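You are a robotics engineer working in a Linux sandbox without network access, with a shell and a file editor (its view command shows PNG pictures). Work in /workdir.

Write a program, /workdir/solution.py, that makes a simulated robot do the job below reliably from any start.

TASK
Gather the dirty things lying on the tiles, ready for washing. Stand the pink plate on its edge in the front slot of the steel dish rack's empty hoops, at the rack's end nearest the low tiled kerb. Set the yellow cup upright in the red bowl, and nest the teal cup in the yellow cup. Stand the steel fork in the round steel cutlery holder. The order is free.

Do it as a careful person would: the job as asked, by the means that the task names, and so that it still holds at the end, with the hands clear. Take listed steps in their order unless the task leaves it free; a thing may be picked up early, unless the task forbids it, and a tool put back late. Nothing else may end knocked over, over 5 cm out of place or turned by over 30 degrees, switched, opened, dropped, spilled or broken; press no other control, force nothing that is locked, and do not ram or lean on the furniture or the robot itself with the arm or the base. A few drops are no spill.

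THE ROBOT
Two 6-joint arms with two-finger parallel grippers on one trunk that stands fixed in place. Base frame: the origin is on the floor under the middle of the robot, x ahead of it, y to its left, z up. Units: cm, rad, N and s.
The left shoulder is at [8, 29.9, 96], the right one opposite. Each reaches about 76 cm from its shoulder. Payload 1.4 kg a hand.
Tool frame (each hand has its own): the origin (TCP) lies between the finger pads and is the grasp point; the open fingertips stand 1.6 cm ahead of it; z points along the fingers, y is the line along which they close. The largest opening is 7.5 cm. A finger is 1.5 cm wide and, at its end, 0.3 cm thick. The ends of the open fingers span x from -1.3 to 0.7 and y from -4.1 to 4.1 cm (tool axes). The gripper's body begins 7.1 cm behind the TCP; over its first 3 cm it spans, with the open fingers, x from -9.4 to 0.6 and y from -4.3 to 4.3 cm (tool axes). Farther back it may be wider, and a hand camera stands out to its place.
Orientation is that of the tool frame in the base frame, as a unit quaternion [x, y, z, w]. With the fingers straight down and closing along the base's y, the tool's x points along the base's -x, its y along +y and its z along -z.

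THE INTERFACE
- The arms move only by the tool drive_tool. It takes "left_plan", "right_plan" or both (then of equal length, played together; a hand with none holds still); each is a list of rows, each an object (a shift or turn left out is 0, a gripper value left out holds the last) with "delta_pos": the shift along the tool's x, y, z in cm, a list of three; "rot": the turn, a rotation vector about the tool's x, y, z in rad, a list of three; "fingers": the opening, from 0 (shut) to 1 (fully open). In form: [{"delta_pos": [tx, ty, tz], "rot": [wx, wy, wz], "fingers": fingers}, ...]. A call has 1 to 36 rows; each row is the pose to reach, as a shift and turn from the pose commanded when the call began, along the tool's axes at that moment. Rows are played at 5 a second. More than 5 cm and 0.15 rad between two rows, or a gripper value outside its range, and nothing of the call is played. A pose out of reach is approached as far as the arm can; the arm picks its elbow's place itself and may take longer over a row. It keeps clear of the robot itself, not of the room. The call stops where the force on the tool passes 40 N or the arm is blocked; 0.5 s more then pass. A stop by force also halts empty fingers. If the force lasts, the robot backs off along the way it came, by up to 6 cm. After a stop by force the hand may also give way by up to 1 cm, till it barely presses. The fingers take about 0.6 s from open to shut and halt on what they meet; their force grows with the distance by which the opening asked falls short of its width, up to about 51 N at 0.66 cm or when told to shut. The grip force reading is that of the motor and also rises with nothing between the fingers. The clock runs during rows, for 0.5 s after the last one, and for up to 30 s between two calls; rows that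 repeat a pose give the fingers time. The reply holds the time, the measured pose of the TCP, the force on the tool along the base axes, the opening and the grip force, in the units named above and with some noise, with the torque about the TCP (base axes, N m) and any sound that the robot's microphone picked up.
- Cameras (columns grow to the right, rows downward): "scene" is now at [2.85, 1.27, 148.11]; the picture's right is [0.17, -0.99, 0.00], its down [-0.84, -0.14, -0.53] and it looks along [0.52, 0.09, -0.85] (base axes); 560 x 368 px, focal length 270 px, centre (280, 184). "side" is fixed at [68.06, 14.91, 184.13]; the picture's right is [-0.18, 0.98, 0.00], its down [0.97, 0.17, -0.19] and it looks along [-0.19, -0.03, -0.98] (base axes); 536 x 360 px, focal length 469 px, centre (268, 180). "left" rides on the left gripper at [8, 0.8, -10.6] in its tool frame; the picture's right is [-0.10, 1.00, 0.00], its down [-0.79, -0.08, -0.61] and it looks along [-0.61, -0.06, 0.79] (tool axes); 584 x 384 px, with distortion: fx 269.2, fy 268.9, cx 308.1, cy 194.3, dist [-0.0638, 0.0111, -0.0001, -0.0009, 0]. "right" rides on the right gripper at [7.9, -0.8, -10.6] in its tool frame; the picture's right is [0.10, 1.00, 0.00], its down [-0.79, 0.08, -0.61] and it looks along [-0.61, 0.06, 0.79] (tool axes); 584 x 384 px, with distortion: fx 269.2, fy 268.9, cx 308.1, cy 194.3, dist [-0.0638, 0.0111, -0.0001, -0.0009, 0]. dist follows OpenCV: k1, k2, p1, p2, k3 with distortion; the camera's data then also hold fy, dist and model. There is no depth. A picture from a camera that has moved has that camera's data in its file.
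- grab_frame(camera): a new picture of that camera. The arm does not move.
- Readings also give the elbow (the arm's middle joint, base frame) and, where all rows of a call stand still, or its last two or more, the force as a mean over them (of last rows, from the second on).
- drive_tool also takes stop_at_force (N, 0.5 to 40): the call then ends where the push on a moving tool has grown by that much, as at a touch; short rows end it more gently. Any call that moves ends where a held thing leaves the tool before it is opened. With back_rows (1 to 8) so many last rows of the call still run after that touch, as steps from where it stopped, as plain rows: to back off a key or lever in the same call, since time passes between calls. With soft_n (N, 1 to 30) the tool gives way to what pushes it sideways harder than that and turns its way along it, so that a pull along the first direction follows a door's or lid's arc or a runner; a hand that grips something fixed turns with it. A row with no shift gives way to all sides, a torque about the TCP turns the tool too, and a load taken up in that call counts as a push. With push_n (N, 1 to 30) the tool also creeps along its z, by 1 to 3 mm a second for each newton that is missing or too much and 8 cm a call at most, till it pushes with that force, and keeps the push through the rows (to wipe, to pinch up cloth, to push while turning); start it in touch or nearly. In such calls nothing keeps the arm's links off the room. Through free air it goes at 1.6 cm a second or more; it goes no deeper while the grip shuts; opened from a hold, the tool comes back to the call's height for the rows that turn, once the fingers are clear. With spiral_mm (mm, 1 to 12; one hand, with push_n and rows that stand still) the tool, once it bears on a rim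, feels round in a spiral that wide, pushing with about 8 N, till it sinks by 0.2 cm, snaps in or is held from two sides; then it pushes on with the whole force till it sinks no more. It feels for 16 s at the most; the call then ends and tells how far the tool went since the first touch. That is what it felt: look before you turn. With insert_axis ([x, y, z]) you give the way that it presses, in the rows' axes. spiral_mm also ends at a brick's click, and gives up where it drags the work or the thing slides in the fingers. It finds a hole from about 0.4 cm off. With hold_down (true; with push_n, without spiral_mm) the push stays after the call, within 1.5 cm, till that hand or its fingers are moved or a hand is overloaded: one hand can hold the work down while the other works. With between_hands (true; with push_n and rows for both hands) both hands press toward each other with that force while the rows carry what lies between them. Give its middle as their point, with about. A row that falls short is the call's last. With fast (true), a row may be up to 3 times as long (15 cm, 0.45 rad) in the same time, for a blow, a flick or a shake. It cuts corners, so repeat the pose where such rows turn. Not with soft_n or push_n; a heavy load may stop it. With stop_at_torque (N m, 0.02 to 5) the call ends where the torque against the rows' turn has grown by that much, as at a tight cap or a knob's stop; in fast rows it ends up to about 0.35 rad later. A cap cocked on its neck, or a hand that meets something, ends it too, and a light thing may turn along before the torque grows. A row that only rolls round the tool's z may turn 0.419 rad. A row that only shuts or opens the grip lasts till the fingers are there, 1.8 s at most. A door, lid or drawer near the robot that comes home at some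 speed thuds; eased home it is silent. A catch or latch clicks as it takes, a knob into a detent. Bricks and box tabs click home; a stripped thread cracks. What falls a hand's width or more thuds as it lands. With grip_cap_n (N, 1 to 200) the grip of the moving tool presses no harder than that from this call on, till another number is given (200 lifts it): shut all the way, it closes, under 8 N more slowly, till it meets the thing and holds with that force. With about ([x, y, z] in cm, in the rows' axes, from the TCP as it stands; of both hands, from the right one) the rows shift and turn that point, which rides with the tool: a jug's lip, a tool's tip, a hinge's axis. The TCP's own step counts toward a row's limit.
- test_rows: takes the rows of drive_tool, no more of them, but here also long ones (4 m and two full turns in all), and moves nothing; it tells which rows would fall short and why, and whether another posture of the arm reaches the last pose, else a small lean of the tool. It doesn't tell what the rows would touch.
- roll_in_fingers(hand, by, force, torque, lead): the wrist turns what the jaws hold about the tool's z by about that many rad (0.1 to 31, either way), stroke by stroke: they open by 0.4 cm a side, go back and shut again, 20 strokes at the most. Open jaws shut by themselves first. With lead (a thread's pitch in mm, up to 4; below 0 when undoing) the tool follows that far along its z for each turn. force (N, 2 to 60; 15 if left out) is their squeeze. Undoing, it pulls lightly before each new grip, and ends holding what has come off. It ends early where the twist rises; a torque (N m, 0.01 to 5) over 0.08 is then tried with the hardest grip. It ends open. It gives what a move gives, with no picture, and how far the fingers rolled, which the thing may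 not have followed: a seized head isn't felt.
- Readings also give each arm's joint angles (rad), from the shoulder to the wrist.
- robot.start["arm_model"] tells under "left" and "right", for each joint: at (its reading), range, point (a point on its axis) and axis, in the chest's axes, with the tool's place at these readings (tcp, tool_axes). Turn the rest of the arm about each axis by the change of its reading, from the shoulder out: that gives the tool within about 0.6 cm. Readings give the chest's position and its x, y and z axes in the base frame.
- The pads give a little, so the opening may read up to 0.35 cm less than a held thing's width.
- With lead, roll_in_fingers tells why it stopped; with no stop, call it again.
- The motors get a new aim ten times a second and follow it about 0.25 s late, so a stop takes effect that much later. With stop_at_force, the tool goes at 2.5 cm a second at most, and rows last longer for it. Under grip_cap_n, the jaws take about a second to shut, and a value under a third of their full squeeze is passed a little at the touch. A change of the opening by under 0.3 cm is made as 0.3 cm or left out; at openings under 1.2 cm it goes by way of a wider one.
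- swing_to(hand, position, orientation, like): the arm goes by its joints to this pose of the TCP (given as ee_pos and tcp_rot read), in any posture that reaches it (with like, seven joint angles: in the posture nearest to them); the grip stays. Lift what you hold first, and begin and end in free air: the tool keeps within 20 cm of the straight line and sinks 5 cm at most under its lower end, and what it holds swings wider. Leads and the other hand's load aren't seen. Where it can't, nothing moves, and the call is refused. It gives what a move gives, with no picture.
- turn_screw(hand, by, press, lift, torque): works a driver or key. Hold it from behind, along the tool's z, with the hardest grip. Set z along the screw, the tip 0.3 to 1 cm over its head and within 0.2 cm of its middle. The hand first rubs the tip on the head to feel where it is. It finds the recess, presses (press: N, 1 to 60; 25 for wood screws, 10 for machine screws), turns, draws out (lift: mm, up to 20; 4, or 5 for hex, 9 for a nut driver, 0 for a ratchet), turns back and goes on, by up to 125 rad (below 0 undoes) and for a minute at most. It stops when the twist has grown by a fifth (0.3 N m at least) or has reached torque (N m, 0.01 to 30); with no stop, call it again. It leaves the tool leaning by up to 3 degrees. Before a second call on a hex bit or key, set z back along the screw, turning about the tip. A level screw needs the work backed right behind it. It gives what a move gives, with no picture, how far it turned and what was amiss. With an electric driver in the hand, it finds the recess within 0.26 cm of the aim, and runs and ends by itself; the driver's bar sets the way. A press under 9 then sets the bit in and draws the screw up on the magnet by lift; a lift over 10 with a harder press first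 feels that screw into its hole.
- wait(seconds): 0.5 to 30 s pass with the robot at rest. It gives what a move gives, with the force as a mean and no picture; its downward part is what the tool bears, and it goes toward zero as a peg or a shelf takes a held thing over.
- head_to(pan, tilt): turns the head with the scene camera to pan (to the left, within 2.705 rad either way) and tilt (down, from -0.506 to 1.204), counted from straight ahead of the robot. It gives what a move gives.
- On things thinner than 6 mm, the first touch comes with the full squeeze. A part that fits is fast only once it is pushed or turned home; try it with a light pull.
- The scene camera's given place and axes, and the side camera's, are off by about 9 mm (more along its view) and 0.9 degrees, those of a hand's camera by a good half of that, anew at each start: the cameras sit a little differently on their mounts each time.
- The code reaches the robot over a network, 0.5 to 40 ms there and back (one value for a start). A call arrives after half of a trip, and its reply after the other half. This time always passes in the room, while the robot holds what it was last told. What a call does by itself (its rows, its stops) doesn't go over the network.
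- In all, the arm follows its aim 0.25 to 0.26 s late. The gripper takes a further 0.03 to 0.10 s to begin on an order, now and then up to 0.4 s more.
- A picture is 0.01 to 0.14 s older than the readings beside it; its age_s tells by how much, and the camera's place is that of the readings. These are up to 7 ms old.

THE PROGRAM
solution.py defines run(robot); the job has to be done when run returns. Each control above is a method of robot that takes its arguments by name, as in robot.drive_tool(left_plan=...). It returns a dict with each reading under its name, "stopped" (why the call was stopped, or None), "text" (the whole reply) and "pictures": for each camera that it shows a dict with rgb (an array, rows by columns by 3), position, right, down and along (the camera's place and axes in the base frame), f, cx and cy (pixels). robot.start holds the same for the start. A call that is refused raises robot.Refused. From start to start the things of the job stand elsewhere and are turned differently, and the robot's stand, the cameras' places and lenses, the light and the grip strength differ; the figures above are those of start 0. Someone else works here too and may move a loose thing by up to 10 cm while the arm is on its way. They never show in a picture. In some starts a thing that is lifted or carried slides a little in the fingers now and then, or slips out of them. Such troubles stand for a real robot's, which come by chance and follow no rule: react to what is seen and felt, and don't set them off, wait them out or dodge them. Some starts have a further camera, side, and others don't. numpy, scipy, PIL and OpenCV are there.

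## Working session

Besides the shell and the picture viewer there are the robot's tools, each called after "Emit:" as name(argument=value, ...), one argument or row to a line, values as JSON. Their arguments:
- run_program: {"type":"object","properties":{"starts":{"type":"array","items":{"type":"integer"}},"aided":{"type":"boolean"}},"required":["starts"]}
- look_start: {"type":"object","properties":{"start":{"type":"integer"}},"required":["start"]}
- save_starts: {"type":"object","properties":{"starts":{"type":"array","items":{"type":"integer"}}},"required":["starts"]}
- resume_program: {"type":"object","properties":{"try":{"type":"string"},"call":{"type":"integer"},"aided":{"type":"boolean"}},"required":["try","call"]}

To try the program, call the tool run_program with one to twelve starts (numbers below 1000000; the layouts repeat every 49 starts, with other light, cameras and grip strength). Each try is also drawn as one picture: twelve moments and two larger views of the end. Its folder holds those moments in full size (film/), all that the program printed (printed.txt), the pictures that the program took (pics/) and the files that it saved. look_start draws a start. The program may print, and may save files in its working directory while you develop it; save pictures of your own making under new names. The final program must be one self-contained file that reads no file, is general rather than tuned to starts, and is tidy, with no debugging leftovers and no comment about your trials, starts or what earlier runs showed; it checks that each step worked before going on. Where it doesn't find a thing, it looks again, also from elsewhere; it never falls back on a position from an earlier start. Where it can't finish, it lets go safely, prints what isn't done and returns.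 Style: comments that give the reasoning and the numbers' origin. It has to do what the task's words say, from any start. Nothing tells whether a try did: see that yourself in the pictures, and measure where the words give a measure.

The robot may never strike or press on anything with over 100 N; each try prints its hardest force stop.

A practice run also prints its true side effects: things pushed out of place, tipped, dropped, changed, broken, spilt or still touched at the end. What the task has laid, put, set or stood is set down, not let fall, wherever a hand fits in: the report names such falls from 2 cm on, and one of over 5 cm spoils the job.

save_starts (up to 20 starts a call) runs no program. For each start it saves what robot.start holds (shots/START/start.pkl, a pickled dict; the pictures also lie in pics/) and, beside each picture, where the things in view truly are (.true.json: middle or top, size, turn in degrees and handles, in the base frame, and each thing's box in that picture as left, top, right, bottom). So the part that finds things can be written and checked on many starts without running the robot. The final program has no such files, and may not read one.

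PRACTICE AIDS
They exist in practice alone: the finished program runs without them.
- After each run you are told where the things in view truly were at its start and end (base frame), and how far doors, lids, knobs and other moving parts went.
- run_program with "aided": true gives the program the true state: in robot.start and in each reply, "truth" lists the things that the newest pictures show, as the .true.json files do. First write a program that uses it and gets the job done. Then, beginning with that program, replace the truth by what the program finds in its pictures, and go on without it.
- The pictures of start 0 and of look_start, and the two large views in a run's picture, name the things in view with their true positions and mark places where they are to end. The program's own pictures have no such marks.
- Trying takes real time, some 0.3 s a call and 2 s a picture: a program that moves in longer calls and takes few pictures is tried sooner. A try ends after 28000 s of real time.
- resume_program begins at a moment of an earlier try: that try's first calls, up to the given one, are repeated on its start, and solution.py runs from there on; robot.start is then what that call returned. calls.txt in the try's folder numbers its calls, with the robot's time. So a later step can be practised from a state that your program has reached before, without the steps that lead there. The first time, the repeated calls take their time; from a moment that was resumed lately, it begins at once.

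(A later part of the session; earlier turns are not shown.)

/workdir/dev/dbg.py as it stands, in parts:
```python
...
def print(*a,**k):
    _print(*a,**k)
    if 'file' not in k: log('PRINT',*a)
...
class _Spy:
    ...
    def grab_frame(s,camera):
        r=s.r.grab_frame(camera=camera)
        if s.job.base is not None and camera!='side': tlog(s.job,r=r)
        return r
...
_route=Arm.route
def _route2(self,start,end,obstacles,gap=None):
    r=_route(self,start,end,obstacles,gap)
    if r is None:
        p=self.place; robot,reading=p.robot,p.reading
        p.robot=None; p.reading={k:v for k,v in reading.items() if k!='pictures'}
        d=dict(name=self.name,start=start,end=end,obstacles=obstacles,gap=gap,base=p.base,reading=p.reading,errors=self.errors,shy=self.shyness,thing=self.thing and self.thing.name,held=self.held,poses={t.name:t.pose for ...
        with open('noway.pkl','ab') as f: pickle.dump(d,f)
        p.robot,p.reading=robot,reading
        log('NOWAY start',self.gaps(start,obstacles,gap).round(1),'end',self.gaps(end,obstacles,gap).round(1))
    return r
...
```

```bash
cd /workdir; sed -i 's/def _route2(self,start,end,obstacles,gap=None):/def _route2(self,start,end,obstacles,gap=None,**k):/; s/r=_route(self,start,end,obstacles,gap)/r=_route(self,start,end,obstacles,gap,**k)/' dev/dbg.py; cut -c1-170 runs/033_start209/log.txt | grep -v "^     [a-z]" | head -230
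```

```text
>survey
   t=5.1 left 11 rows at [-40.83  50.37 102.31] err [ 0.15  0.01 -0.01] 0.5 deg F [2.1 2.4 2.2] gap 7.5 0.1 slack 0.09  
   t=8.6 right 15 rows at [-102.54  -27.56  102.28] err [ 0.01 -0.27 -0.03] 0.4 deg F [ 3.  -2.3  1.8] gap 7.5 0.1 slack 0.09  
      TRUE pink plate [-29.08   6.65  76.7 ] tilt 0 yaw -2 [75.0, 78.5] 
      TRUE yellow cup [-25.71 -13.89  79.  ] tilt 0 yaw -90 [75.0, 83.0] 
      TRUE teal cup [-42.78 -14.65  79.  ] tilt 0 yaw -73 [75.0, 83.0] 
      TRUE fork [-50.46 -22.72  76.1 ] tilt 0 yaw -92 [75.0, 77.2] 
  overview 0
>set_yellow
>move_cup yellow cup  
   t=16.9 left 29 rows at [-37.2   -6.7   89.36] err [0.39 0.02 0.46] 1.0 deg F [ 8.6 -4.   2.1] gap 7.5 0.0 slack 0.26  
      TRUE red bowl [-51.69   6.46  78.2 ] tilt 0 yaw -76 [75.0, 81.5] 
      TRUE steel spoon holder [-32.13 -34.7   80.8 ] tilt 0 yaw -201 [75.0, 86.5] 
  look 1 left sd 0.27
   t=18.4 left 2 rows at [-34.13  -1.04  88.52] err [ 0.06 -0.1  -0.37] 0.7 deg F [-1.6  0.7  0. ] gap 7.5 0.1 slack 0.48  
  look 2 left sd 0.20
   t=20.4 left 7 rows at [-49.96 -12.77  91.12] err [0.12 0.15 0.33] 0.2 deg F [-5.1  6.4 -0.3] gap 7.5 0.1 slack 0.35  
  look 3 left sd 0.19
>reach_for left yellow cup 
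   t=22.9 left 10 rows at [-22.29 -10.77  88.36] err [-0.16 -0.04  0.65] 0.8 deg F [ 1.4 -1.3  2. ] gap 4.0 0.0 slack 0.39  
  look 4 left sd 0.18
>refit  yellow cup
     -> [-24.83 -13.12  75.25] 3
   t=24.1 left 3 rows at [-22.3  -10.54  85.67] err [ 0.16 -0.01  0.01] 0.2 deg F [ 2.  -1.8  1.6] gap 4.0 0.0 slack 0.42  
   t=25.2 left 3 rows at [-22.54 -10.6   82.55] err [-0.08 -0.07  0.09] 0.3 deg F [1.  0.4 4.2] gap 4.0 0.0 slack 0.45  
   t=27.9 fingers 0 -> 0.53 26.2 [-22.47 -10.66  82.46] F [-4.1  1.6  1.4]  
>lift left yellow cup 
   t=29.4 left 5 rows at [-22.8  -10.24  84.96] err [-0.33  0.42 -2.51] 2.8 deg F [-2.6  1.6 -2.9] gap 0.5 25.5 slack 0.40  
   t=31.6 left 8 rows at [-28.33 -12.15  86.86] err [ 0.17 -0.15  0.65] 1.2 deg F [ 8.6 -3.4 -0.5] gap 0.5 24.0 slack 0.44  
   t=33.5 left 7 rows at [-28.42 -12.29  83.52] err [ 0.08 -0.29  1.61] 1.2 deg F [-4.9  0.8  1.3] gap 0.47 23.6 slack 0.48  
   t=34.6 left 3 rows at [-28.49 -12.23  82.76] err [ 0.01 -0.23  0.85] 1.0 deg F [-7.7  2.9  1.9] gap 0.47 23.3 slack 0.48  
>let_go left 
   t=35.7 fingers 4.0 -> 3.98 0.0 [-28.45 -12.28  82.79] F [-4.7  0.6  2.2]  
>back_out
   t=37.4 left 6 rows at [-28.34  -8.11  84.96] err [ 0.11  0.08 -2.22] 1.5 deg F [ 5.5 -1.4 -2. ] gap 3.98 0.0 slack 0.56  
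   t=38.4 left 2 rows at [-28.63  -7.82  86.84] err [-0.18  0.37 -0.34] 1.1 deg F [ 0.5 -0.4 -4.3] gap 3.98 0.0 slack 0.56  
>survey
   t=43.7 left 23 rows at [-37.54  43.12 102.56] err [ 0.37 -0.01  0.08] 1.7 deg F [2.4 1.2 0.7] gap 3.98 0.0 slack 0.09  
      TRUE yellow cup [-32.32 -12.73  79.  ] tilt 0 yaw -127 [75.0, 83.0] 
  overview 5
>look_at  
   t=49.0 left 23 rows at [-32.51  -0.74  95.36] err [-0.13  0.47 -0.12] 1.2 deg F [-7.8  3.4 -3. ] gap 3.98 0.1 slack 0.68  
  look 6 left sd 0.17
   t=56.8 left 27 rows at [-40.46  49.21 102.32] err [-0.06  0.02  0.03] 0.3 deg F [ 0.1  1.6 -0.5] gap 3.98 0.0 slack 0.09  
>set_yellow
>reach_for left yellow cup 
   t=64.2 left 32 rows at [-28.91  -9.35  88.6 ] err [ 0.35 -0.12  0.9 ] 0.5 deg F [-6.7  3.4 -0.6] gap 3.98 0.1 slack 0.32  
  look 7 left sd 0.13
>refit  yellow cup
     -> [-31.39 -11.98  75.4 ] -3
   t=65.3 left 3 rows at [-29.29  -8.9   85.07] err [ 0.18  0.15 -0.73] 0.9 deg F [ 5.2 -2.1  1.1] gap 3.98 0.1 slack 0.38  
   t=66.0 left 1 rows at [-29.58  -8.92  85.09] err [-0.1   0.12 -0.71] 0.7 deg F [ 8.6 -3.   0.3] gap 3.98 0.0 slack 0.39  
   t=66.7 left 1 rows at [-29.53  -9.01  85.58] err [-0.06  0.04 -0.23] 0.2 deg F [ 0.8  0.5 -2.4] gap 3.98 0.0 slack 0.39  
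   t=67.8 left 3 rows at [-29.45  -9.36  83.8 ] err [ 0.03 -0.32  1.2 ] 1.3 deg F [ 3.7 -0.8  0.9] gap 3.98 0.2 slack 0.42  
   t=68.8 left 2 rows at [-29.44  -9.34  83.36] err [ 0.04 -0.29  0.76] 1.1 deg F [-11.3   5.9   0.4] gap 3.98 0.0 slack 0.42  
   t=71.3 fingers 0 -> 0.42 24.4 [-29.39  -9.28  83.26] F [-2.9  1.1  0.5]  
>lift left yellow cup 
   t=72.8 left 5 rows at [-29.51  -9.07  86.98] err [-0.12  0.21 -1.28] 1.5 deg F [-3.6  3.1 -1.7] gap 0.42 24.4 slack 0.35  
   t=77.2 left 18 rows at [-47.84   4.61  91.81] err [ 0.35 -0.04  0.11] 0.7 deg F [ 5.1 -1.3  0.3] gap 0.42 24.5 slack 0.75  
>look_in_hand left
      TRUE yellow cup [-51.33   6.43  87.2 ] tilt 3 yaw 139 [82.9, 91.4]   IN HAND est-true [1.01 0.64 1.43] est tilt 0
  look 8 left sd 0.19
>refit  red bowl
     -> [-50.44   7.2   75.26] 0
   t=79.0 left 6 rows at [-48.38   4.68  86.38] err [-0.24 -0.16  0.71] 1.3 deg F [-0.3 -0.7  1.2] gap 0.42 24.6 slack 0.89  
   t=79.8 left 1 rows at [-48.15   4.89  85.54] err [-0.02  0.05 -0.12] 0.4 deg F [-3.9  1.2  0.5] gap 0.42 24.2 slack 0.89  
   t=81.0 left 3 rows at [-47.99   4.68  84.31] err [ 0.15 -0.16  0.44] 0.4 deg F [1.1 0.  5.1] gap 0.42 24.0 slack 0.90  
>let_go left 
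   t=82.1 fingers 2.5 -> 2.52 0.1 [-48.     4.7   84.13] F [-0.3  0.3  1.6]  
>back_out
   t=83.8 left 6 rows at [-45.8   7.3  88. ] err [-0.18  0.35 -1.16] 1.6 deg F [-1.4  0.4 -3.6] gap 2.52 0.0 slack 0.83  
   t=84.7 left 2 rows at [-45.69   6.94  89.26] err [-0.07 -0.02  0.11] 0.2 deg F [ 1.3 -0.3 -0.8] gap 2.52 0.0 slack 0.81  
>survey
   t=89.3 left 20 rows at [-37.38  36.24 101.99] err [ 0.17 -0.17 -0.18] 1.2 deg F [ 1.4  1.4 -0.4] gap 2.52 0.1 slack 0.09  
      TRUE yellow cup [-51.96   6.29  80.  ] tilt 0 yaw 139 [76.0, 84.0] 
  overview 9
>nest_teal
   t=97.3 right 33 rows at [-44.66  -7.92  88.83] err [-0.23  0.5   0.66] 1.0 deg F [-7.9 -9.8 -0.9] gap 7.5 0.0 slack 0.44  
  look 10 right sd 0.29
   t=99.3 right 5 rows at [-54.15  -0.25  93.12] err [ 0.31 -0.25 -0.65] 1.0 deg F [ 3.1  7.9 -0.6] gap 7.5 0.0 slack 0.78  
  look 11 right sd 0.26
   t=102.4 right 11 rows at [-46.46 -20.03  90.5 ] err [0.05 0.19 0.95] 1.4 deg F [4.1 2.2 1.3] gap 7.5 0.1 slack 0.29  
  look 12 right sd 0.19
>reach_for right teal cup 
   t=104.6 right 8 rows at [-43.59 -11.64  87.85] err [ 0.04 -0.35  0.15] 1.3 deg F [2.4 0.7 1.3] gap 4.0 0.1 slack 0.31  
  look 13 right sd 0.15
>refit  teal cup
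     -> [-41.86 -14.21  75.45] 21
   t=105.5 right 2 rows at [-44.05 -11.41  85.12] err [-0.12 -0.02 -0.72] 0.8 deg F [9.2 5.2 0.5] gap 4.0 0.1 slack 0.36  
   t=106.3 right 1 rows at [-44.13 -11.3   85.18] err [-0.19  0.09 -0.67] 0.8 deg F [ 6.7  4.  -0.3] gap 4.0 0.1 slack 0.37  
   t=107.0 right 1 rows at [-43.97 -11.31  85.83] err [-0.03  0.08 -0.02] 0.2 deg F [ 3.7  2.2 -0.4] gap 4.0 0.1 slack 0.36  
   t=108.1 right 3 rows at [-43.43 -11.37  83.96] err [0.5  0.02 1.31] 1.7 deg F [5.9 2.6 0.6] gap 4.0 0.0 slack 0.40  
   t=109.0 right 2 rows at [-43.86 -11.37  82.91] err [0.07 0.02 0.27] 0.4 deg F [-1.9 -1.8  1.6] gap 4.0 0.0 slack 0.41  
   t=112.2 fingers 0 -> 0.42 24.1 [-43.9  -11.37  82.57] F [3.7 0.8 1.4]  
>lift right teal cup 
   t=113.8 right 5 rows at [-44.38 -11.31  85.94] err [-0.48  0.05 -1.63] 1.9 deg F [-2.3 -0.6 -2.4] gap 0.42 23.9 slack 0.34  
   t=116.3 right 9 rows at [-52.99   9.14  94.58] err [0.11 0.05 0.34] 0.4 deg F [7.  7.7 2. ] gap 0.42 23.9 slack 0.50  
>look_in_hand right
      TRUE teal cup [-51.41   6.5   90.7 ] tilt 1 yaw -64 [86.6, 94.8]   IN HAND est-true [0.91 0.15 0.73] est tilt 0
  look 14 right sd 0.22
>refit  yellow cup
     -> [-50.92   6.69  76.61] 2
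   t=117.2 right 2 rows at [-53.34   8.98  93.7 ] err [0.09 0.09 0.98] 1.6 deg F [0.9 0.5 1. ] gap 0.42 23.9 slack 0.52  
   t=118.0 right 1 rows at [-53.49   8.81  92.54] err [-0.06 -0.09 -0.18] 0.4 deg F [1.9 4.  0.7] gap 0.42 24.0 slack 0.51  
   t=118.8 right 1 rows at [-53.53   8.94  92.55] err [-0.11  0.05 -0.18] 0.5 deg F [-2.2 -2.4 -1. ] gap 0.42 23.7 slack 0.51  
   t=119.5 right 1 rows at [-53.51   8.89  92.55] err [-0.09 -0.01 -0.18] 0.5 deg F [-2.6 -3.4 -1.2] gap 0.42 23.7 slack 0.51  
   t=121.2 right 6 rows at [-53.21   8.96  88.79] err [0.21 0.07 0.67] 0.9 deg F [2.7 2.5 0.7] gap 0.42 23.5 slack 0.58  
   t=121.9 right 1 rows at [-53.29   9.07  88.46] err [0.14 0.17 0.33] 0.6 deg F [-1.4 -3.2  1. ] gap 0.42 23.5 slack 0.59  
>let_go right 
   t=123.0 fingers 2.5 -> 2.52 0.0 [-53.24   9.03  88.39] F [-0.4  0.1  1.8]  
>back_out
   t=124.5 right 5 rows at [-54.82   7.58  92.46] err [-0.3  -0.04 -1.62] 2.0 deg F [-0.2  1.9 -2. ] gap 2.52 0.1 slack 0.52  
   t=125.5 right 2 rows at [-54.47   7.65  94.23] err [0.06 0.03 0.15] 0.4 deg F [-3.2 -3.5 -3.2] gap 2.52 0.0 slack 0.50  
>survey
   t=132.2 right 31 rows at [-101.89  -26.82  101.64] err [-0.03 -0.29 -0.35] 1.3 deg F [ 1.8 -1.9  1.1] gap 2.52 0.1 slack 0.10  
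      TRUE teal cup [-51.81   6.31  84.5 ] tilt 1 yaw -65 [80.4, 88.5] 
  overview 15
>rack_plate
>draw_plate  
>slide pink plate 
   t=140.8 left 26 rows at [-32.24  -2.05  85.49] err [-0.06  0.05 -0.03] 0.2 deg F [-2.3  1.2  1.5] gap 2.52 0.2 slack 0.20  
  look 16 left sd 0.19
   t=148.7 left 32 rows at [-30.39  10.57  83.59] err [-0.3   0.14 -0.2 ] 0.6 deg F [ 5.3 -0.3 -1.9] gap 0.1 0.1 slack 0.82  
  look 17 left sd 0.19
>refit  pink plate
     -> [-28.01   7.31  75.14] 0
   t=150.3 left 5 rows at [-28.99   8.84  79.19] err [-0.06  0.42  0.38] 0.3 deg F [-3.6  0.7  0.6] gap 0.1 0.1 slack 0.80  
   t=151.0 left 1 rows at [-28.91   8.31  78.88] err [ 0.02 -0.11  0.07] 0.1 deg F [-3.4 -0.3  1.1] gap 0.1 0.1 slack 0.80  
   t=151.9 left 2 rows at [-28.63   7.82  77.52] err [-0.01 -0.05  0.07] 0.2 deg F [-2.6  0.8  1.6] gap 0.1 0.1 slack 0.79  
   t=156.5 left 20 rows at [-27.71  -7.51  77.71] err [ 0.45 -0.09  0.26] 0.7 deg F [-11.1   1.6   1.7] gap 0.1 0.1 slack 0.58  
   t=158.6 left 8 rows at [-29.43  -5.4   81.86] err [-0.01 -0.19 -1.02] 0.8 deg F [ 8.6 -2.  -2.2] gap 0.1 0.0 slack 0.58  
>survey
   t=164.8 left 27 rows at [-40.29  49.3  102.46] err [-0.11  0.13  0.26] 0.6 deg F [1.9 0.9 0. ] gap 0.1 0.0 slack 0.08  
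      TRUE pink plate [-28.85  -2.08  76.7 ] tilt 0 yaw -2 [75.0, 78.5] 
  overview 18
>rack_plate
>reach_for left pink plate 
   t=169.4 left 18 rows at [-25.83  13.25  83.3 ] err [-0.27  0.03  0.25] 0.8 deg F [-4.5 -2.   2.9] gap 3.0 0.0 slack 0.47  
  look 19 left sd 0.18
>refit  pink plate
     -> [-27.88  -1.05  75.18] 0
   t=170.8 left 4 rows at [-25.92  11.9   79.95] err [-0.29  0.09  0.04] 0.9 deg F [-4.6 -1.8  2.2] gap 3.0 0.1 slack 0.47  
   t=171.5 left 1 rows at [-25.52  11.75  79.97] err [ 0.1  -0.06  0.05] 0.5 deg F [1.8 1.8 0.1] gap 3.0 0.0 slack 0.47  
   t=173.4 left 7 rows at [-26.66   7.22  77.7 ] err [-0.23 -0.03  0.14] 0.7 deg F [-2.3  1.2  0.3] gap 3.0 0.0 slack 0.51  
   t=174.5 fingers 0 -> 0.6 57.2 [-26.6    7.18  77.66] F [-1.9 -0.8  2.1]  
>lift left pink plate 
   t=176.0 left 5 rows at [-26.64   7.27  81.41] err [-0.04  0.09 -1.25] 1.0 deg F [ 3.   0.9 -3. ] gap 0.6 56.7 slack 0.52  
   t=183.0 left 27 rows at [-11.11   2.7  113.47] err [-0.71  0.12  0.56] 0.7 deg F [-9.2  2.6 -5.8] gap 0.45 56.6 slack 0.36  
>look_in_hand left
      TRUE pink plate [ -6.07  -1.51 107.4 ] tilt 129 yaw -109 [95.4, 119.5]   IN HAND est-true [-0.05  1.29 -0.09] est tilt 124
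  look 20 left sd 0.16
   t=184.8 left 6 rows at [ -9.96   3.32 111.21] err [ 0.36 -0.28 -1.19] 2.0 deg F [ 0.2 -0.2 -2.6] gap 0.38 56.6 slack 0.43  
   t=185.7 left 2 rows at [-10.37   3.61 112.51] err [-0.05  0.01  0.11] 0.2 deg F [12.1 -2.   4.6] gap 0.38 57.0 slack 0.44  
   t=187.4 left 6 rows at [ -9.28   3.64 108.91] err [-0.13  0.04  1.01] 1.0 deg F [ 1.4 -0.8  3.5] gap 0.38 57.2 slack 0.51  
   t=188.4 left 2 rows at [ -9.21   3.58 108.38] err [-0.06 -0.02  0.48] 0.8 deg F [ 1.1 -0.2  1.8] gap 0.38 57.2 slack 0.52  
   t=189.1 left 1 rows at [ -9.06   3.63 107.93] err [0.09 0.03 0.03] 0.4 deg F [-0.1 -1.4  1.2] gap 0.38 57.2 slack 0.52  
   t=190.8 left 6 rows at [ -7.98   3.64 103.47] err [-0.    0.04  0.06] 0.4 deg F [ 3.5 -0.3  1.4] gap 0.38 57.2 slack 0.58  
   t=192.1 left 4 rows at [ -7.46   3.78 101.24] err [-0.13  0.18  0.64] 0.4 deg F [-3.1 -0.2  2.8] gap 0.38 57.3 slack 0.60  
   t=192.8 left 1 rows at [ -7.04   3.7  100.99] err [0.29 0.11 0.39] 1.0 deg F [-4.8  0.3  2.7] gap 0.38 57.3 slack 0.61  
   t=193.9 fingers 2.0 -> 1.98 0.4 [ -6.85   3.45 100.88] F [-0.9  0.   2.6]  
>let_go left 
   t=195.1 fingers 4.5 -> 4.47 0.5 [ -6.88   3.41 100.85] F [-3.6 -0.1  0.6]  
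>tip_up left  
   t=196.6 left 5 rows at [ -5.51   3.66 102.12] err [-0.19 -0.16 -0.57] 0.2 deg F [-7.6  0.3 -1.7] gap 4.47 0.2 slack 0.56  
   t=198.1 left 5 rows at [ -3.7    4.22 104.24] err [ 0.07 -0.02  0.12] 0.4 deg F [-11.2   0.1  -3.3] gap 4.47 0.2 slack 0.49  
   t=199.2 left 3 rows at [ -2.25   4.57 105.04] err [-0.04 -0.08  0.09] 0.3 deg F [-7.8 -2.  -2.6] gap 4.47 0.0 slack 0.44  
   t=200.3 left 3 rows at [ -0.63   5.07 105.53] err [0.03 0.01 0.15] 0.6 deg F [-8.7 -0.7 -2.6] gap 4.47 0.1 slack 0.39  
   t=201.1 left 1 rows at [ -0.59   5.1  105.44] err [0.07 0.03 0.06] 0.4 deg F [-7.5 -0.3 -2.6] gap 4.47 0.0 slack 0.39  
>back_out
   t=202.7 left 5 rows at [ -4.91   7.94 106.36] err [ 0.37  0.06 -1.58] 1.9 deg F [10.4  0.8  3.9] gap 4.47 0.1 slack 0.54  
   t=203.6 left 2 rows at [ -5.25   7.92 107.83] err [ 0.02  0.04 -0.12] 0.6 deg F [ 0.3  0.3 -1.1] gap 4.47 0.1 slack 0.54  
>survey
   t=207.1 left 15 rows at [-46.24  22.62 102.27] err [ 0.14 -0.32  0.  ] 1.4 deg F [4.1 0.2 2.8] gap 4.47 0.0 slack 0.10  
      TRUE pink plate [ 0.07 -1.02 94.6 ] tilt 71 yaw -74 [80.0, 109.1] 
  overview 21
>stand_fork
   t=215.7 right 32 rows at [-44.93 -20.35  85.5 ] err [-0.01 -0.07  0.06] 0.4 deg F [-4.8 -0.5  1.9] gap 2.52 0.0 slack 0.16  
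  look 22 right sd 0.17
>reach_for right fork 
   t=218.3 right 10 rows at [-49.35 -21.86  83.35] err [ 0.05  0.24 -0.26] 1.4 deg F [-3.3 -3.6  0.1] gap 3.02 0.0 slack 0.42  
  look 23 right sd 0.13
>refit  fork
     -> [-49.27 -22.35  74.99] -93
   t=219.8 right 4 rows at [-49.18 -20.41  79.32] err [-0.01 -0.07  0.11] 0.5 deg F [-6.7 -6.   1.4] gap 3.02 0.1 slack 0.52  
   t=221.3 right 5 rows at [-48.97 -20.49  76.62] err [ 0.2  -0.15  0.61] 0.6 deg F [-3.1 -1.9  4.5] gap 3.02 0.0 slack 0.52  
   t=223.4 fingers 0 -> 0.75 42.1 [-49.16 -20.53  76.61] F [-1.5 -0.1  3.1]  
>lift right fork 
   t=224.9 right 5 rows at [-49.72 -20.39  79.68] err [-0.56  0.14 -1.93] 1.6 deg F [-0.2  0.7 -3.5] gap 0.75 41.8 slack 0.52  
   t=230.7 right 23 rows at [-31.77 -33.74 102.4 ] err [-0.14  0.15  1.36] 0.8 deg F [-15.1  -4.1  -3.7] gap 0.75 42.1 slack 0.20  
      TRUE fork [-32.29 -34.58 100.8 ] tilt 92 yaw -8 [91.0, 110.6]   IN HAND est-true [ 0.88  0.71 -0.44] est tilt 86
  overview 24
   t=232.1 right 3 rows at [-31.61 -33.98  99.63] err [ 0.02 -0.08  0.09] 0.3 deg F [ 1.6 -0.2  1. ] gap 0.75 42.4 slack 0.25  
   t=234.4 right 9 rows at [-31.43 -33.91  89.9 ] err [ 0.21 -0.01  0.35] 0.2 deg F [-1.1 -1.3  0.6] gap 0.75 42.2 slack 0.40  
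   t=235.7 right 4 rows at [-31.6  -33.88  86.82] err [0.04 0.01 0.08] 0.1 deg F [0.5 0.3 1.8] gap 0.75 42.7 slack 0.42  
>let_go right 
   t=236.9 fingers 2.45 -> 2.45 0.0 [-31.43 -33.96  87.13] F [1.6 0.  1.7]  
>back_out
   t=238.6 right 6 rows at [-36.69 -31.86  87.78] err [-0.1   0.2  -1.76] 1.2 deg F [10.4  2.8 -2.1] gap 2.45 0.0 slack 0.62  
   t=239.5 right 2 rows at [-36.62 -31.89  89.31] err [-0.04  0.18 -0.24] 0.2 deg F [ 1.1  1.1 -2.1] gap 2.45 0.1 slack 0.62  
   t=246.2 right 31 rows at [-101.81  -27.05  102.26] err [ 0.   -0.54  0.16] 1.3 deg F [ 1.9 -1.6  1.3] gap 2.45 0.1 slack 0.09  
      TRUE fork [-30.45 -35.15  83.3 ] tilt 59 yaw -198 [74.4, 92.2] 
  overview 25
>look_at  
   t=251.8 right 25 rows at [-48.53 -26.68  89.54] err [-0.47  0.58 -0.11] 0.9 deg F [-4.2 -2.3  0.7] gap 2.45 0.1 slack 0.76  
  look 26 right sd 0.14
>survey
   t=258.1 right 25 rows at [-101.46  -26.7   101.04] err [ 0.31 -0.14 -1.05] 1.2 deg F [ 1.7 -1.2 -0.5] gap 2.45 0.0 slack 0.11  
  overview 27
PRINT All four things are in their places.
```

View /workdir/runs/033_start209/film.png

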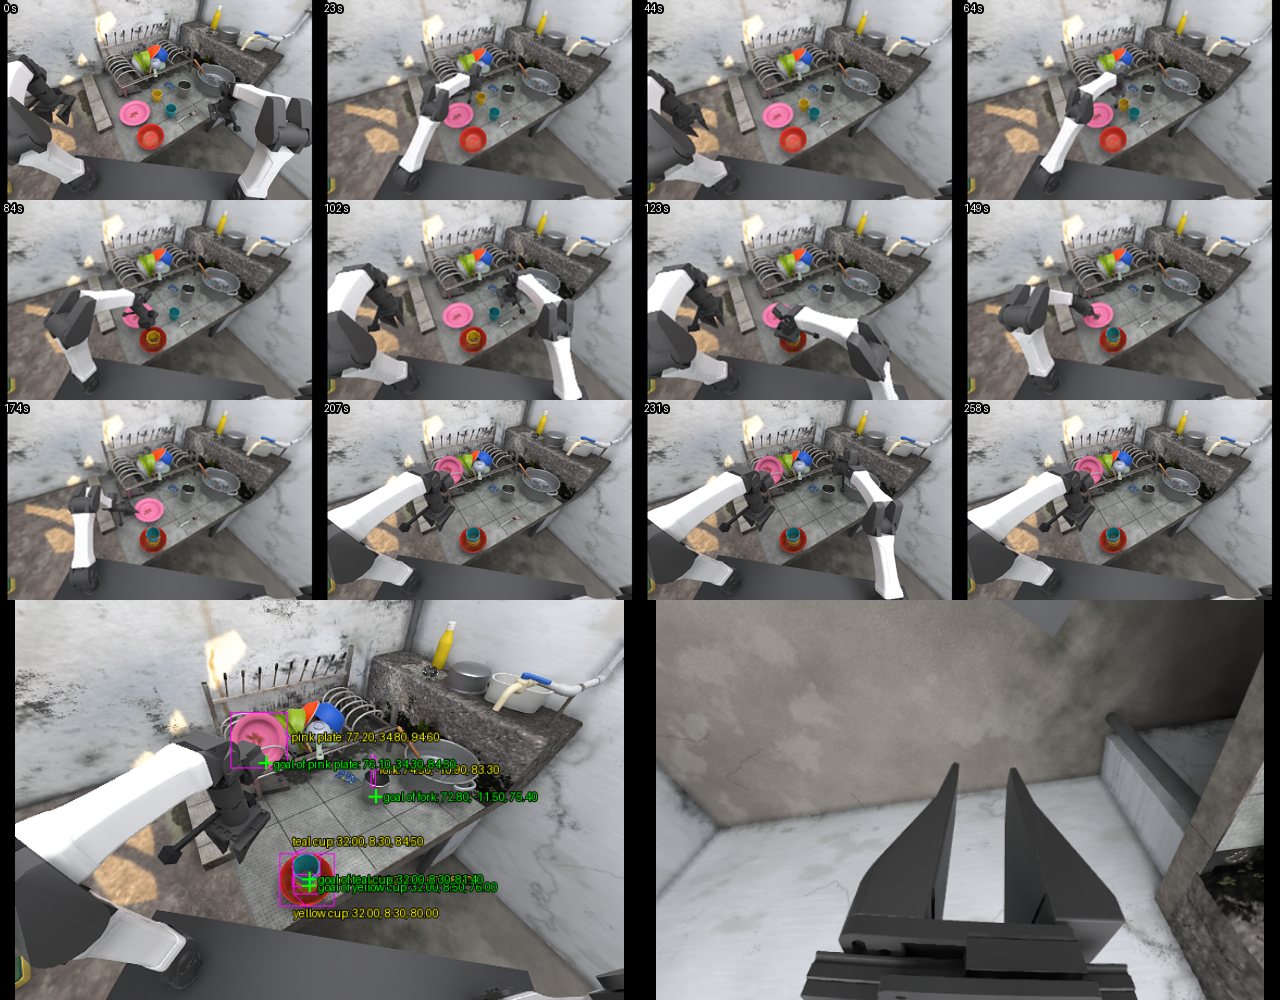

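```bash
cd /workdir; ls runs/033_start209/film runs/033_start209/pics | grep png | head -40; cat dev/t_v.py; python3 - <<'EOF'
import cv2,glob,numpy as np
fs=sorted(glob.glob('runs/033_start209/film/*.png'))[:6]
ims=[cv2.imread(f) for f in fs]; print(ims[0].shape)
h,w=ims[0].shape[:2]
cs=[cv2.resize(i[int(.08*h):int(.62*h),int(.25*w):int(.7*w)],None,fx=2.2,fy=2.2,interpolation=cv2.INTER_CUBIC) for i in ims]
cv2.imwrite('m1.png',np.vstack([np.hstack(cs[:3]),np.hstack(cs[3:])]))
EOF
```

```text
00_0s.png
01_23s.png
02_44s.png
03_64s.png
04_84s.png
05_102s.png
06_123s.png
07_149s.png
08_174s.png
09_207s.png
10_231s.png
11_258s.png
000_left.png
000_right.png
000_scene.png
000_side.png
005_scene.png
008_left.png
010_left.png
012_left.png
015_left.png
030_scene.png
033_left.png
039_left.png
050_left.png
060_scene.png
063_right.png
065_right.png
068_right.png
070_right.png
081_right.png
094_scene.png
098_left.png
102_left.png
110_scene.png
112_left.png
120_left.png
142_scene.png
145_right.png
148_right.png
from lib import *
def allthings():
    T=mk(); T['holder']=Round("cutlery holder",HOLDER_RINGS); T['fork']=Thing('fork',FORK_POINTS); T['fork'].hues=None
    return {t.name:t for t in T.values()}
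def show(run,ks,cols=3,marks=True):
    V=views(run); TH=allthings(); ims=[]
    for k in ks:
        v=V[k]; im=v.rgb.copy()
        if marks:
            P=dict(v.more[0])
            for n,h,T in v.more[1]:
                if n: P[n]=T@h
            for n,p in P.items():
                if p is not None:
                    cs,_=cv2.findContours(convex_mask(v,carry(p,TH[n].points)),cv2.RETR_LIST,cv2.CHAIN_APPROX_NONE); cv2.drawContours(im,cs,-1,(0,255,0),1)
        cv2.putText(im,f'{k} {v.cam}',(5,15),0,.5,(255,255,0),1); ims.append(im)
    sheet(ims,cols)
if __name__=='__main__': show(sys.argv[1],[int(a) for a in sys.argv[2:]],3 if len(sys.argv)>6 else 2)
(400, 640, 3)
```

View /workdir/m1.png

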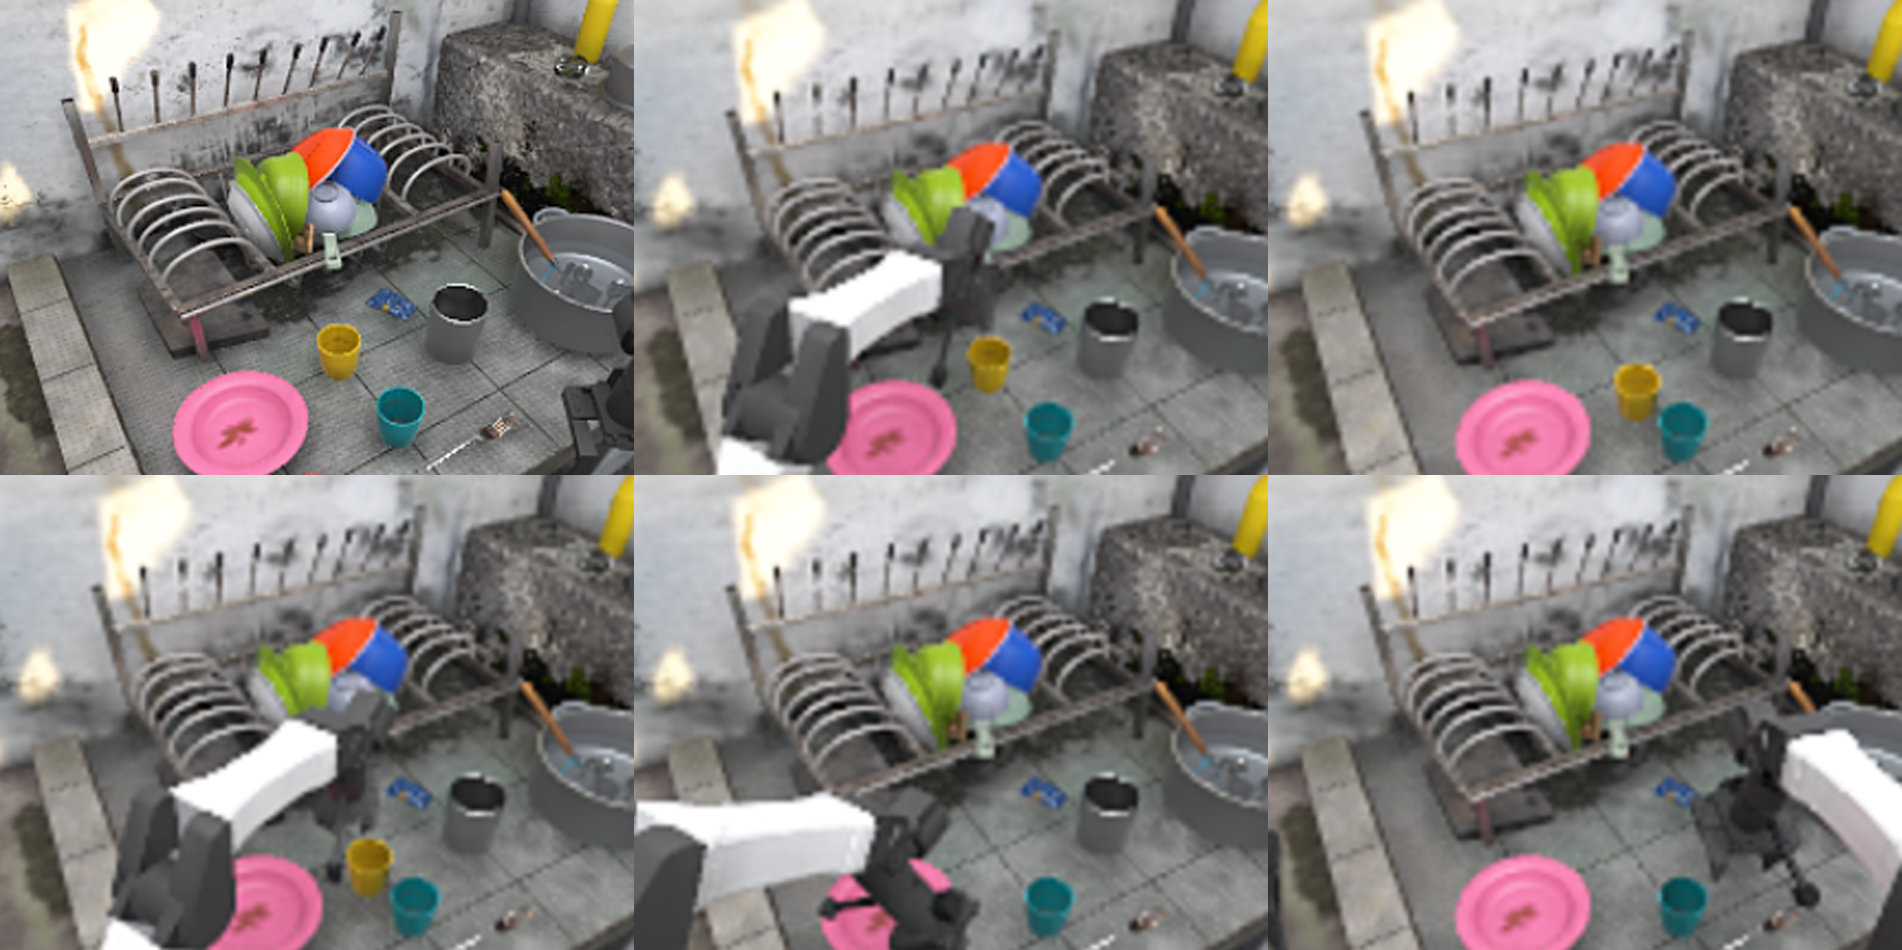

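```bash
cd /workdir; python3 - <<'EOF'
import cv2,glob,numpy as np
fs=sorted(glob.glob('runs/033_start209/film/*.png'))[6:]
ims=[cv2.imread(f) for f in fs]; print(ims[0].shape)
h,w=ims[0].shape[:2]
cs=[cv2.resize(i[int(.12*h):int(.56*h),int(.28*w):int(.62*w)],None,fx=2.4,fy=2.4,interpolation=cv2.INTER_CUBIC) for i in ims]
cv2.imwrite('m1.png',np.vstack([np.hstack(cs[:3]),np.hstack(cs[3:])]))
EOF
```

```text
(400, 640, 3)
```

View /workdir/m1.png

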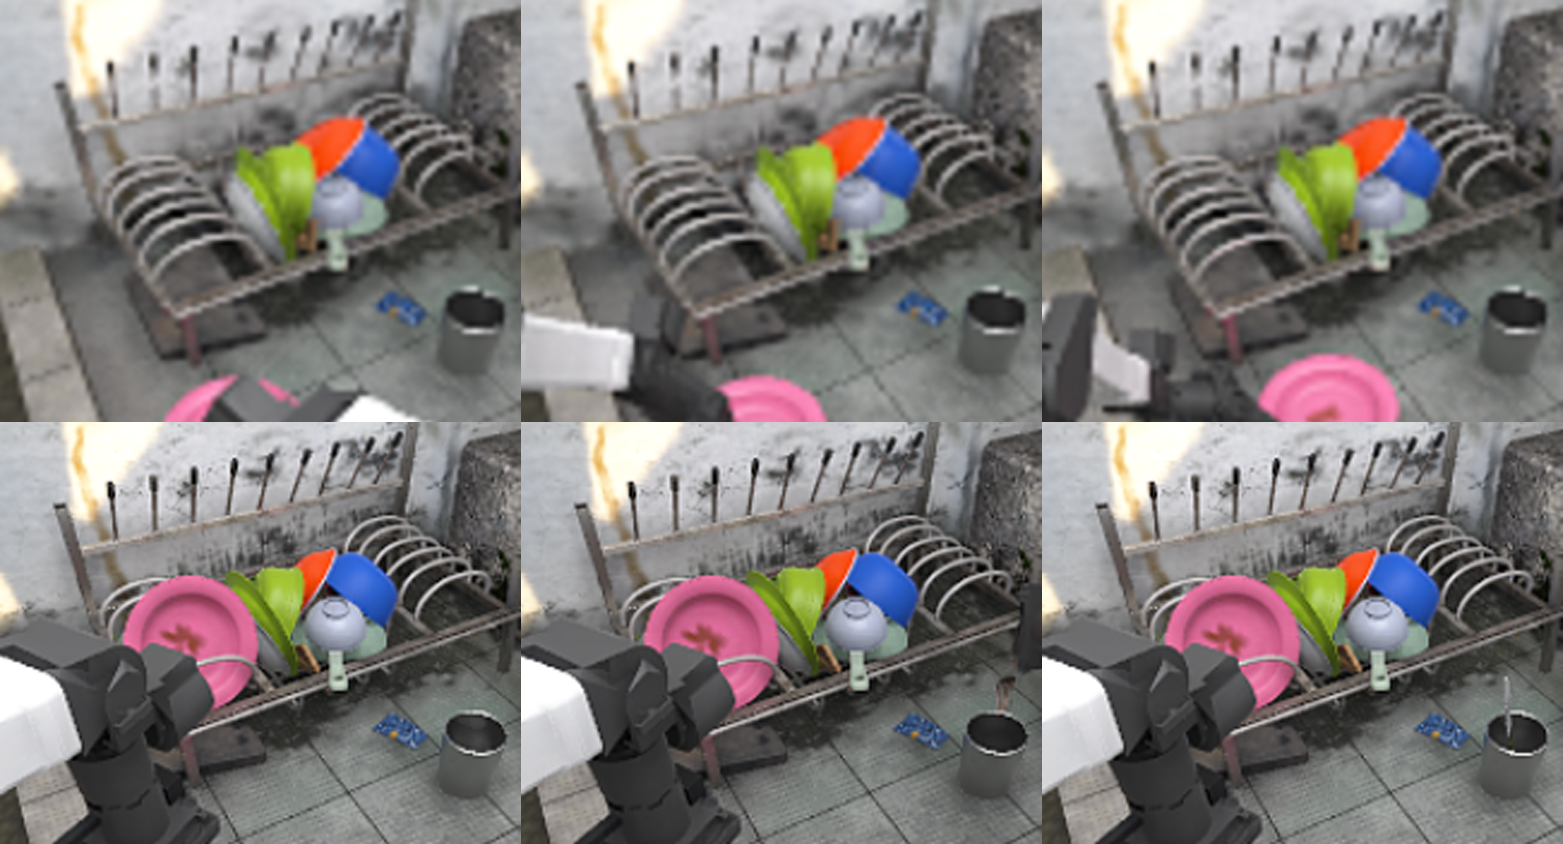

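```bash
cd /workdir/dev; python3 t_v.py 033_start209 18 19 20 21; sed -n 1,80p ../src/p3_things.py
```

```text
# --------------------------------------------------------------------------------------------
# The loose things. A thing's frame has its origin in the middle of its underside, z up.
# --------------------------------------------------------------------------------------------
class Thing:
    """Points on its outside, spheres that fill it, and its pose in the room if that is known."""

    def __init__(self, name, points, spheres=None):
        self.name, self.points, self.spheres = name, points, spheres
        self.pose = None


class Round(Thing):
    """A round thing, given by rings (radius, height) and, if it has one, by its colour."""

    def __init__(self, name, rings, hues=None, saturation=None, spheres=None):
        super().__init__(name, np.vstack([circle(radius, z) for radius, z in rings]), spheres)
        self.hues, self.saturation = hues, saturation
        self.radius, self.height = np.max(rings, 0)
        self.middle = np.array([0, 0, self.height / 2])

    def coloured(self, view):
        """Its colour's pixels. The limit is half its usual saturation, so edges come out true."""
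        hue, saturation, value = view.hsv
        mask = (((hue - self.hues[0]) % 360 < self.hues[1] - self.hues[0])
                & (saturation > self.saturation) & (value > 35)).astype(np.uint8)
        return cv2.morphologyEx(mask, cv2.MORPH_OPEN, cv2.getStructuringElement(cv2.MORPH_CROSS, (3, 3)))


def convex_mask(view, points):
    mask = np.zeros(view.grey.shape, np.uint8)
    pixels = view.project(points)
    pixels = pixels[pixels[:, 0] != -999]
    if len(pixels) > 2:
        cv2.fillConvexPoly(mask, cv2.convexHull(np.round(pixels).astype(np.int32)), 1)
    return mask


def hand_mask(view, tool, gap):
    """The pixels of a hand picture that the fingers and their slide take up."""
    finger = np.vstack([FINGER_OUTLINE, (0.5, 0, -7), (-9, 0, -7)]) + (0, gap / 2, 0)
    slide = np.array(list(itertools.product((-9.4, 0.7), (-5, 5), (-6.9, -9))))
    parts = [convex_mask(view, carry(tool, part)) for part in (finger, finger * (1, -1, 1), slide)]
    return cv2.dilate(np.max(parts, 0), np.ones((5, 5))) > 0


# How far a pose may be off (shift and turn): on a level surface, or free in the air.
SLIDING = np.array([3.0, 3.0, 0, 0, 0, 0.5])
LOOSE = np.array([2.0, 2.0, 2.0, 0.4, 0.4, 0.4])


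def outline(view, thing, pose, count=90):
    """Evenly spaced points on a thing's outline, in its frame, and 1 cm outward there in pixels."""
    pixels = view.project(carry(pose, thing.points))
    ahead = np.flatnonzero(pixels[:, 0] != -999)
    if len(ahead) < 12:
        return None
    corners = thing.points[ahead[cv2.convexHull(pixels[ahead].astype(np.float32), returnPoints=False)[:, 0]]]
    corners = np.vstack([corners, corners[:1]])
    run = np.r_[0, np.cumsum(np.linalg.norm(np.diff(corners, axis=0), axis=1))]
    points = np.column_stack([np.interp(np.arange(count) * run[-1] / count, run, c) for c in corners.T])
    pixels = view.project(carry(pose, points))
    way = np.roll(pixels, -1, 0) - np.roll(pixels, 1, 0) + 1e-9
    scale = view.focal[0] / np.maximum(carry(inverse(view.pose) @ pose, points)[:, 2], 1)
    return points, way[:, ::-1] * (1, -1) * (scale / np.linalg.norm(way, axis=1))[:, None]


def colour_edges(colour, pixels, outward, reach):
    """How far (cm) outside each pixel the colour ends, NaN if not within reach; and where it goes on."""
    steps = np.linspace(-reach, reach, 41)
    across = lookup(colour, pixels + steps[:, None, None] * outward) - 0.5
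    falling = (across[:-1] > 0) & (across[1:] <= 0)
    last, each = 39 - falling[::-1].argmax(0), np.arange(len(pixels))
    inner, outer = across[last, each], across[last + 1, each]
    drop = np.where(falling.any(0), inner - outer, np.nan)
    return steps[last] + inner / drop * reach / 20, across[-1] > 0


def fit_outline(views, thing, pose, spread):
```

View /workdir/m0.png

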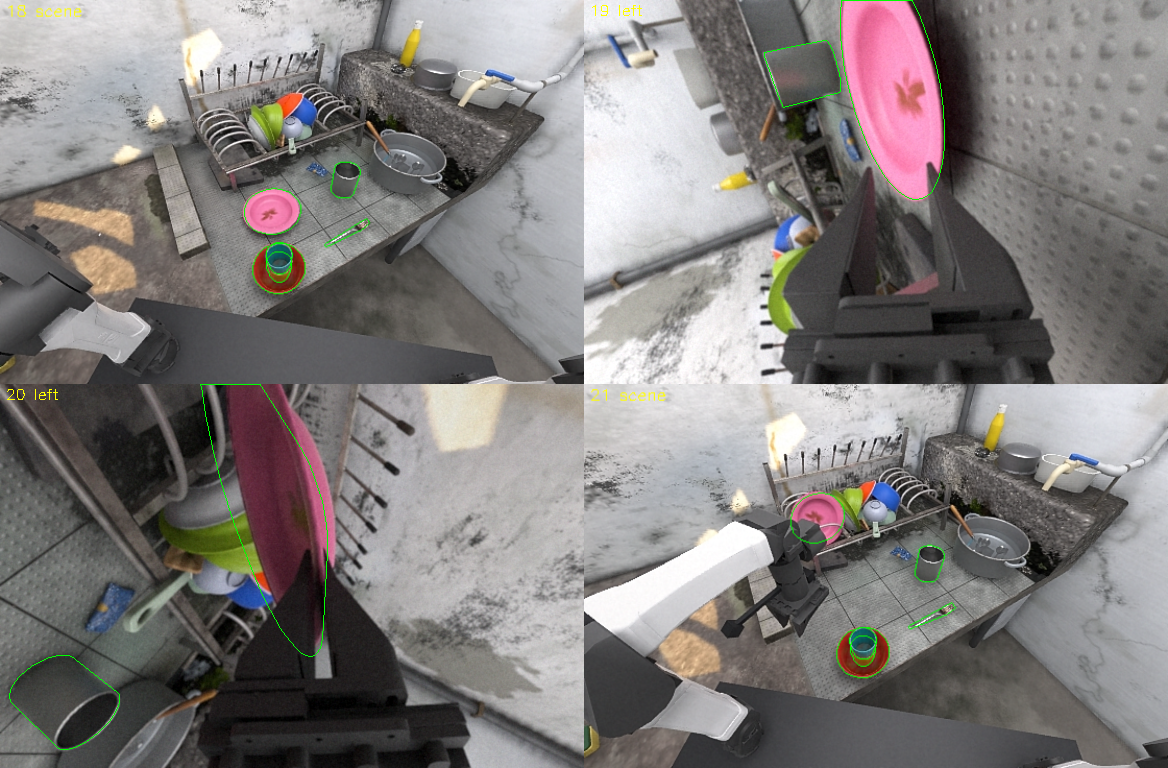

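```bash
cd /workdir; awk '$2>172 && $2<210' runs/033_start209/calls.txt; grep -n "held" runs/033_start209/log.txt; cat > solution.py <<'EOF'
def run(robot):
    robot.grab_frame(camera="scene")
    robot.grab_frame(camera="side")
    robot.grab_frame(camera="left")
    robot.wait(seconds=2)
    robot.grab_frame(camera="side")
EOF
```

```text
93 173.4 s drive_tool
94 174.5 s drive_tool
95 176.0 s drive_tool
96 183.0 s drive_tool
97 183.0 s grab_frame
98 184.8 s drive_tool
99 185.7 s drive_tool
100 187.4 s drive_tool
101 188.4 s drive_tool
102 189.1 s drive_tool
103 190.8 s drive_tool
104 192.1 s drive_tool
105 192.8 s drive_tool
106 193.9 s drive_tool
107 195.1 s drive_tool
108 196.6 s drive_tool
109 198.1 s drive_tool
110 199.2 s drive_tool
111 200.3 s drive_tool
112 201.1 s drive_tool
113 202.7 s drive_tool
114 203.6 s drive_tool
115 207.1 s drive_tool
116 207.2 s grab_frame
75:     held [ 4.37 -3.07  6.7 ] [-0.54 -0.03 -0.84] [-0.74  0.49  0.46]
120:     held [ 2.06 -3.43  6.98] [-0.31  0.01 -0.95] [-0.92 -0.27  0.29]
184:     held [ 0.3  -0.76  8.77] [ 0.02 -0.93 -0.38] [ 0.    0.38 -0.93]
```

Emit:
resume_program(
  try="033_start209",
  call=99,
  aided=true,
)

```text
start 209: the program ran to its end; ended at 188 s after 5 calls; force stops 0; side effects: dirty plate is still touched; picture: runs/034_start209/film.png
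truly, at the start (base frame, cm): pink plate middle [49.6, 22.7, 76.7], turned 36.0 degrees; left front plate slot top [76.1, 34.3, 84.5], turned -52.0 degrees; yellow cup middle [65.0, 8.7, 79.0], turned -52.0 degrees; dirty bowl top [32.0, 8.5, 76.0], turned -38.0 degrees; teal cup middle [52.1, -2.5, 79.0], turned -35.0 degrees; dirty cup top [65.0, 8.7, 75.6], turned -52.0 degrees; fork middle [51.1, -13.6, 76.1], turned -54.0 degrees; spoon holder top [72.9, -11.6, 75.4], turned -163.0 degrees; steel spoon holder middle [72.9, -11.6, 80.8], turned -163.0 degrees; red bowl middle [32.0, 8.5, 78.2], turned -38.0 degrees; plaster chip middle [36.8, 75.8, 75.1], turned 18.0 degrees
truly, at the end (base frame, cm): pink plate middle [73.2, 30.4, 106.4], turned -76.0 degrees; left front plate slot top [76.1, 34.3, 84.5], turned -52.0 degrees; yellow cup middle [32.0, 8.3, 80.0], turned 178.0 degrees; teal cup middle [32.0, 8.3, 84.5], turned -27.0 degrees; fork middle [51.1, -13.6, 76.1], turned -54.0 degrees; spoon holder top [72.9, -11.6, 75.4], turned -163.0 degrees; green plate middle [87.9, 27.0, 90.6], turned 41.0 degrees; small white plate middle [86.9, 28.2, 89.1], turned 42.0 degrees; green bowl middle [90.6, 24.4, 93.5], turned 41.0 degrees; small white bowl middle [91.8, 14.1, 92.6], turned 49.0 degrees; wooden spatula middle [91.1, 23.8, 84.6], turned -139.0 degrees; flat grinding stone middle [78.3, 39.1, 76.5], turned -52.0 degrees; mint green pan middle [90.5, 13.8, 88.8], turned -169.0 degrees; orange plate middle [102.0, 19.7, 94.9], turned 45.0 degrees; steel dish rack middle [99.7, 20.0, 93.6], turned -52.0 degrees
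```

Emit:
resume_program(
  try="033_start209",
  call=105,
  aided=true,
)

```text
start 209: the program ran to its end; ended at 195 s after 5 calls; force stops 0; side effects: green bowl was pushed out of place; orange plate was pushed out of place; white plate was pushed out of place; paddle was pushed out of place; green plate was pushed out of place; blue bowl was pushed out of place; picture: runs/035_start209/film.png
truly, at the start (base frame, cm): pink plate middle [49.6, 22.7, 76.7], turned 36.0 degrees; left front plate slot top [76.1, 34.3, 84.5], turned -52.0 degrees; yellow cup middle [65.0, 8.7, 79.0], turned -52.0 degrees; dirty bowl top [32.0, 8.5, 76.0], turned -38.0 degrees; teal cup middle [52.1, -2.5, 79.0], turned -35.0 degrees; dirty cup top [65.0, 8.7, 75.6], turned -52.0 degrees; fork middle [51.1, -13.6, 76.1], turned -54.0 degrees; spoon holder top [72.9, -11.6, 75.4], turned -163.0 degrees; steel spoon holder middle [72.9, -11.6, 80.8], turned -163.0 degrees; red bowl middle [32.0, 8.5, 78.2], turned -38.0 degrees; plaster chip middle [36.8, 75.8, 75.1], turned 18.0 degrees
truly, at the end (base frame, cm): pink plate middle [75.8, 32.8, 95.5], turned -76.0 degrees; left front plate slot top [76.1, 34.3, 84.5], turned -52.0 degrees; yellow cup middle [32.0, 8.3, 80.0], turned 178.0 degrees; teal cup middle [32.0, 8.3, 84.5], turned -27.0 degrees; fork middle [51.1, -13.6, 76.1], turned -54.0 degrees; spoon holder top [72.9, -11.6, 75.4], turned -163.0 degrees; small white plate middle [89.7, 28.9, 87.3], turned 49.0 degrees; green plate middle [90.9, 28.3, 89.2], turned 44.0 degrees; flat grinding stone middle [78.3, 39.1, 76.5], turned -52.0 degrees; wooden spatula middle [91.4, 23.7, 83.8], turned -142.0 degrees; green bowl middle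 [96.5, 27.7, 91.0], turned 66.0 degrees; small white bowl middle [92.0, 13.7, 92.6], turned 47.0 degrees; mint green pan middle [90.5, 13.7, 88.8], turned -169.0 degrees; orange plate middle [103.3, 23.8, 90.3], turned 39.0 degrees; steel dish rack middle [99.7, 20.0, 93.6], turned -52.0 degrees; blue bowl middle [103.0, 9.8, 93.3], turned 31.0 degrees
```

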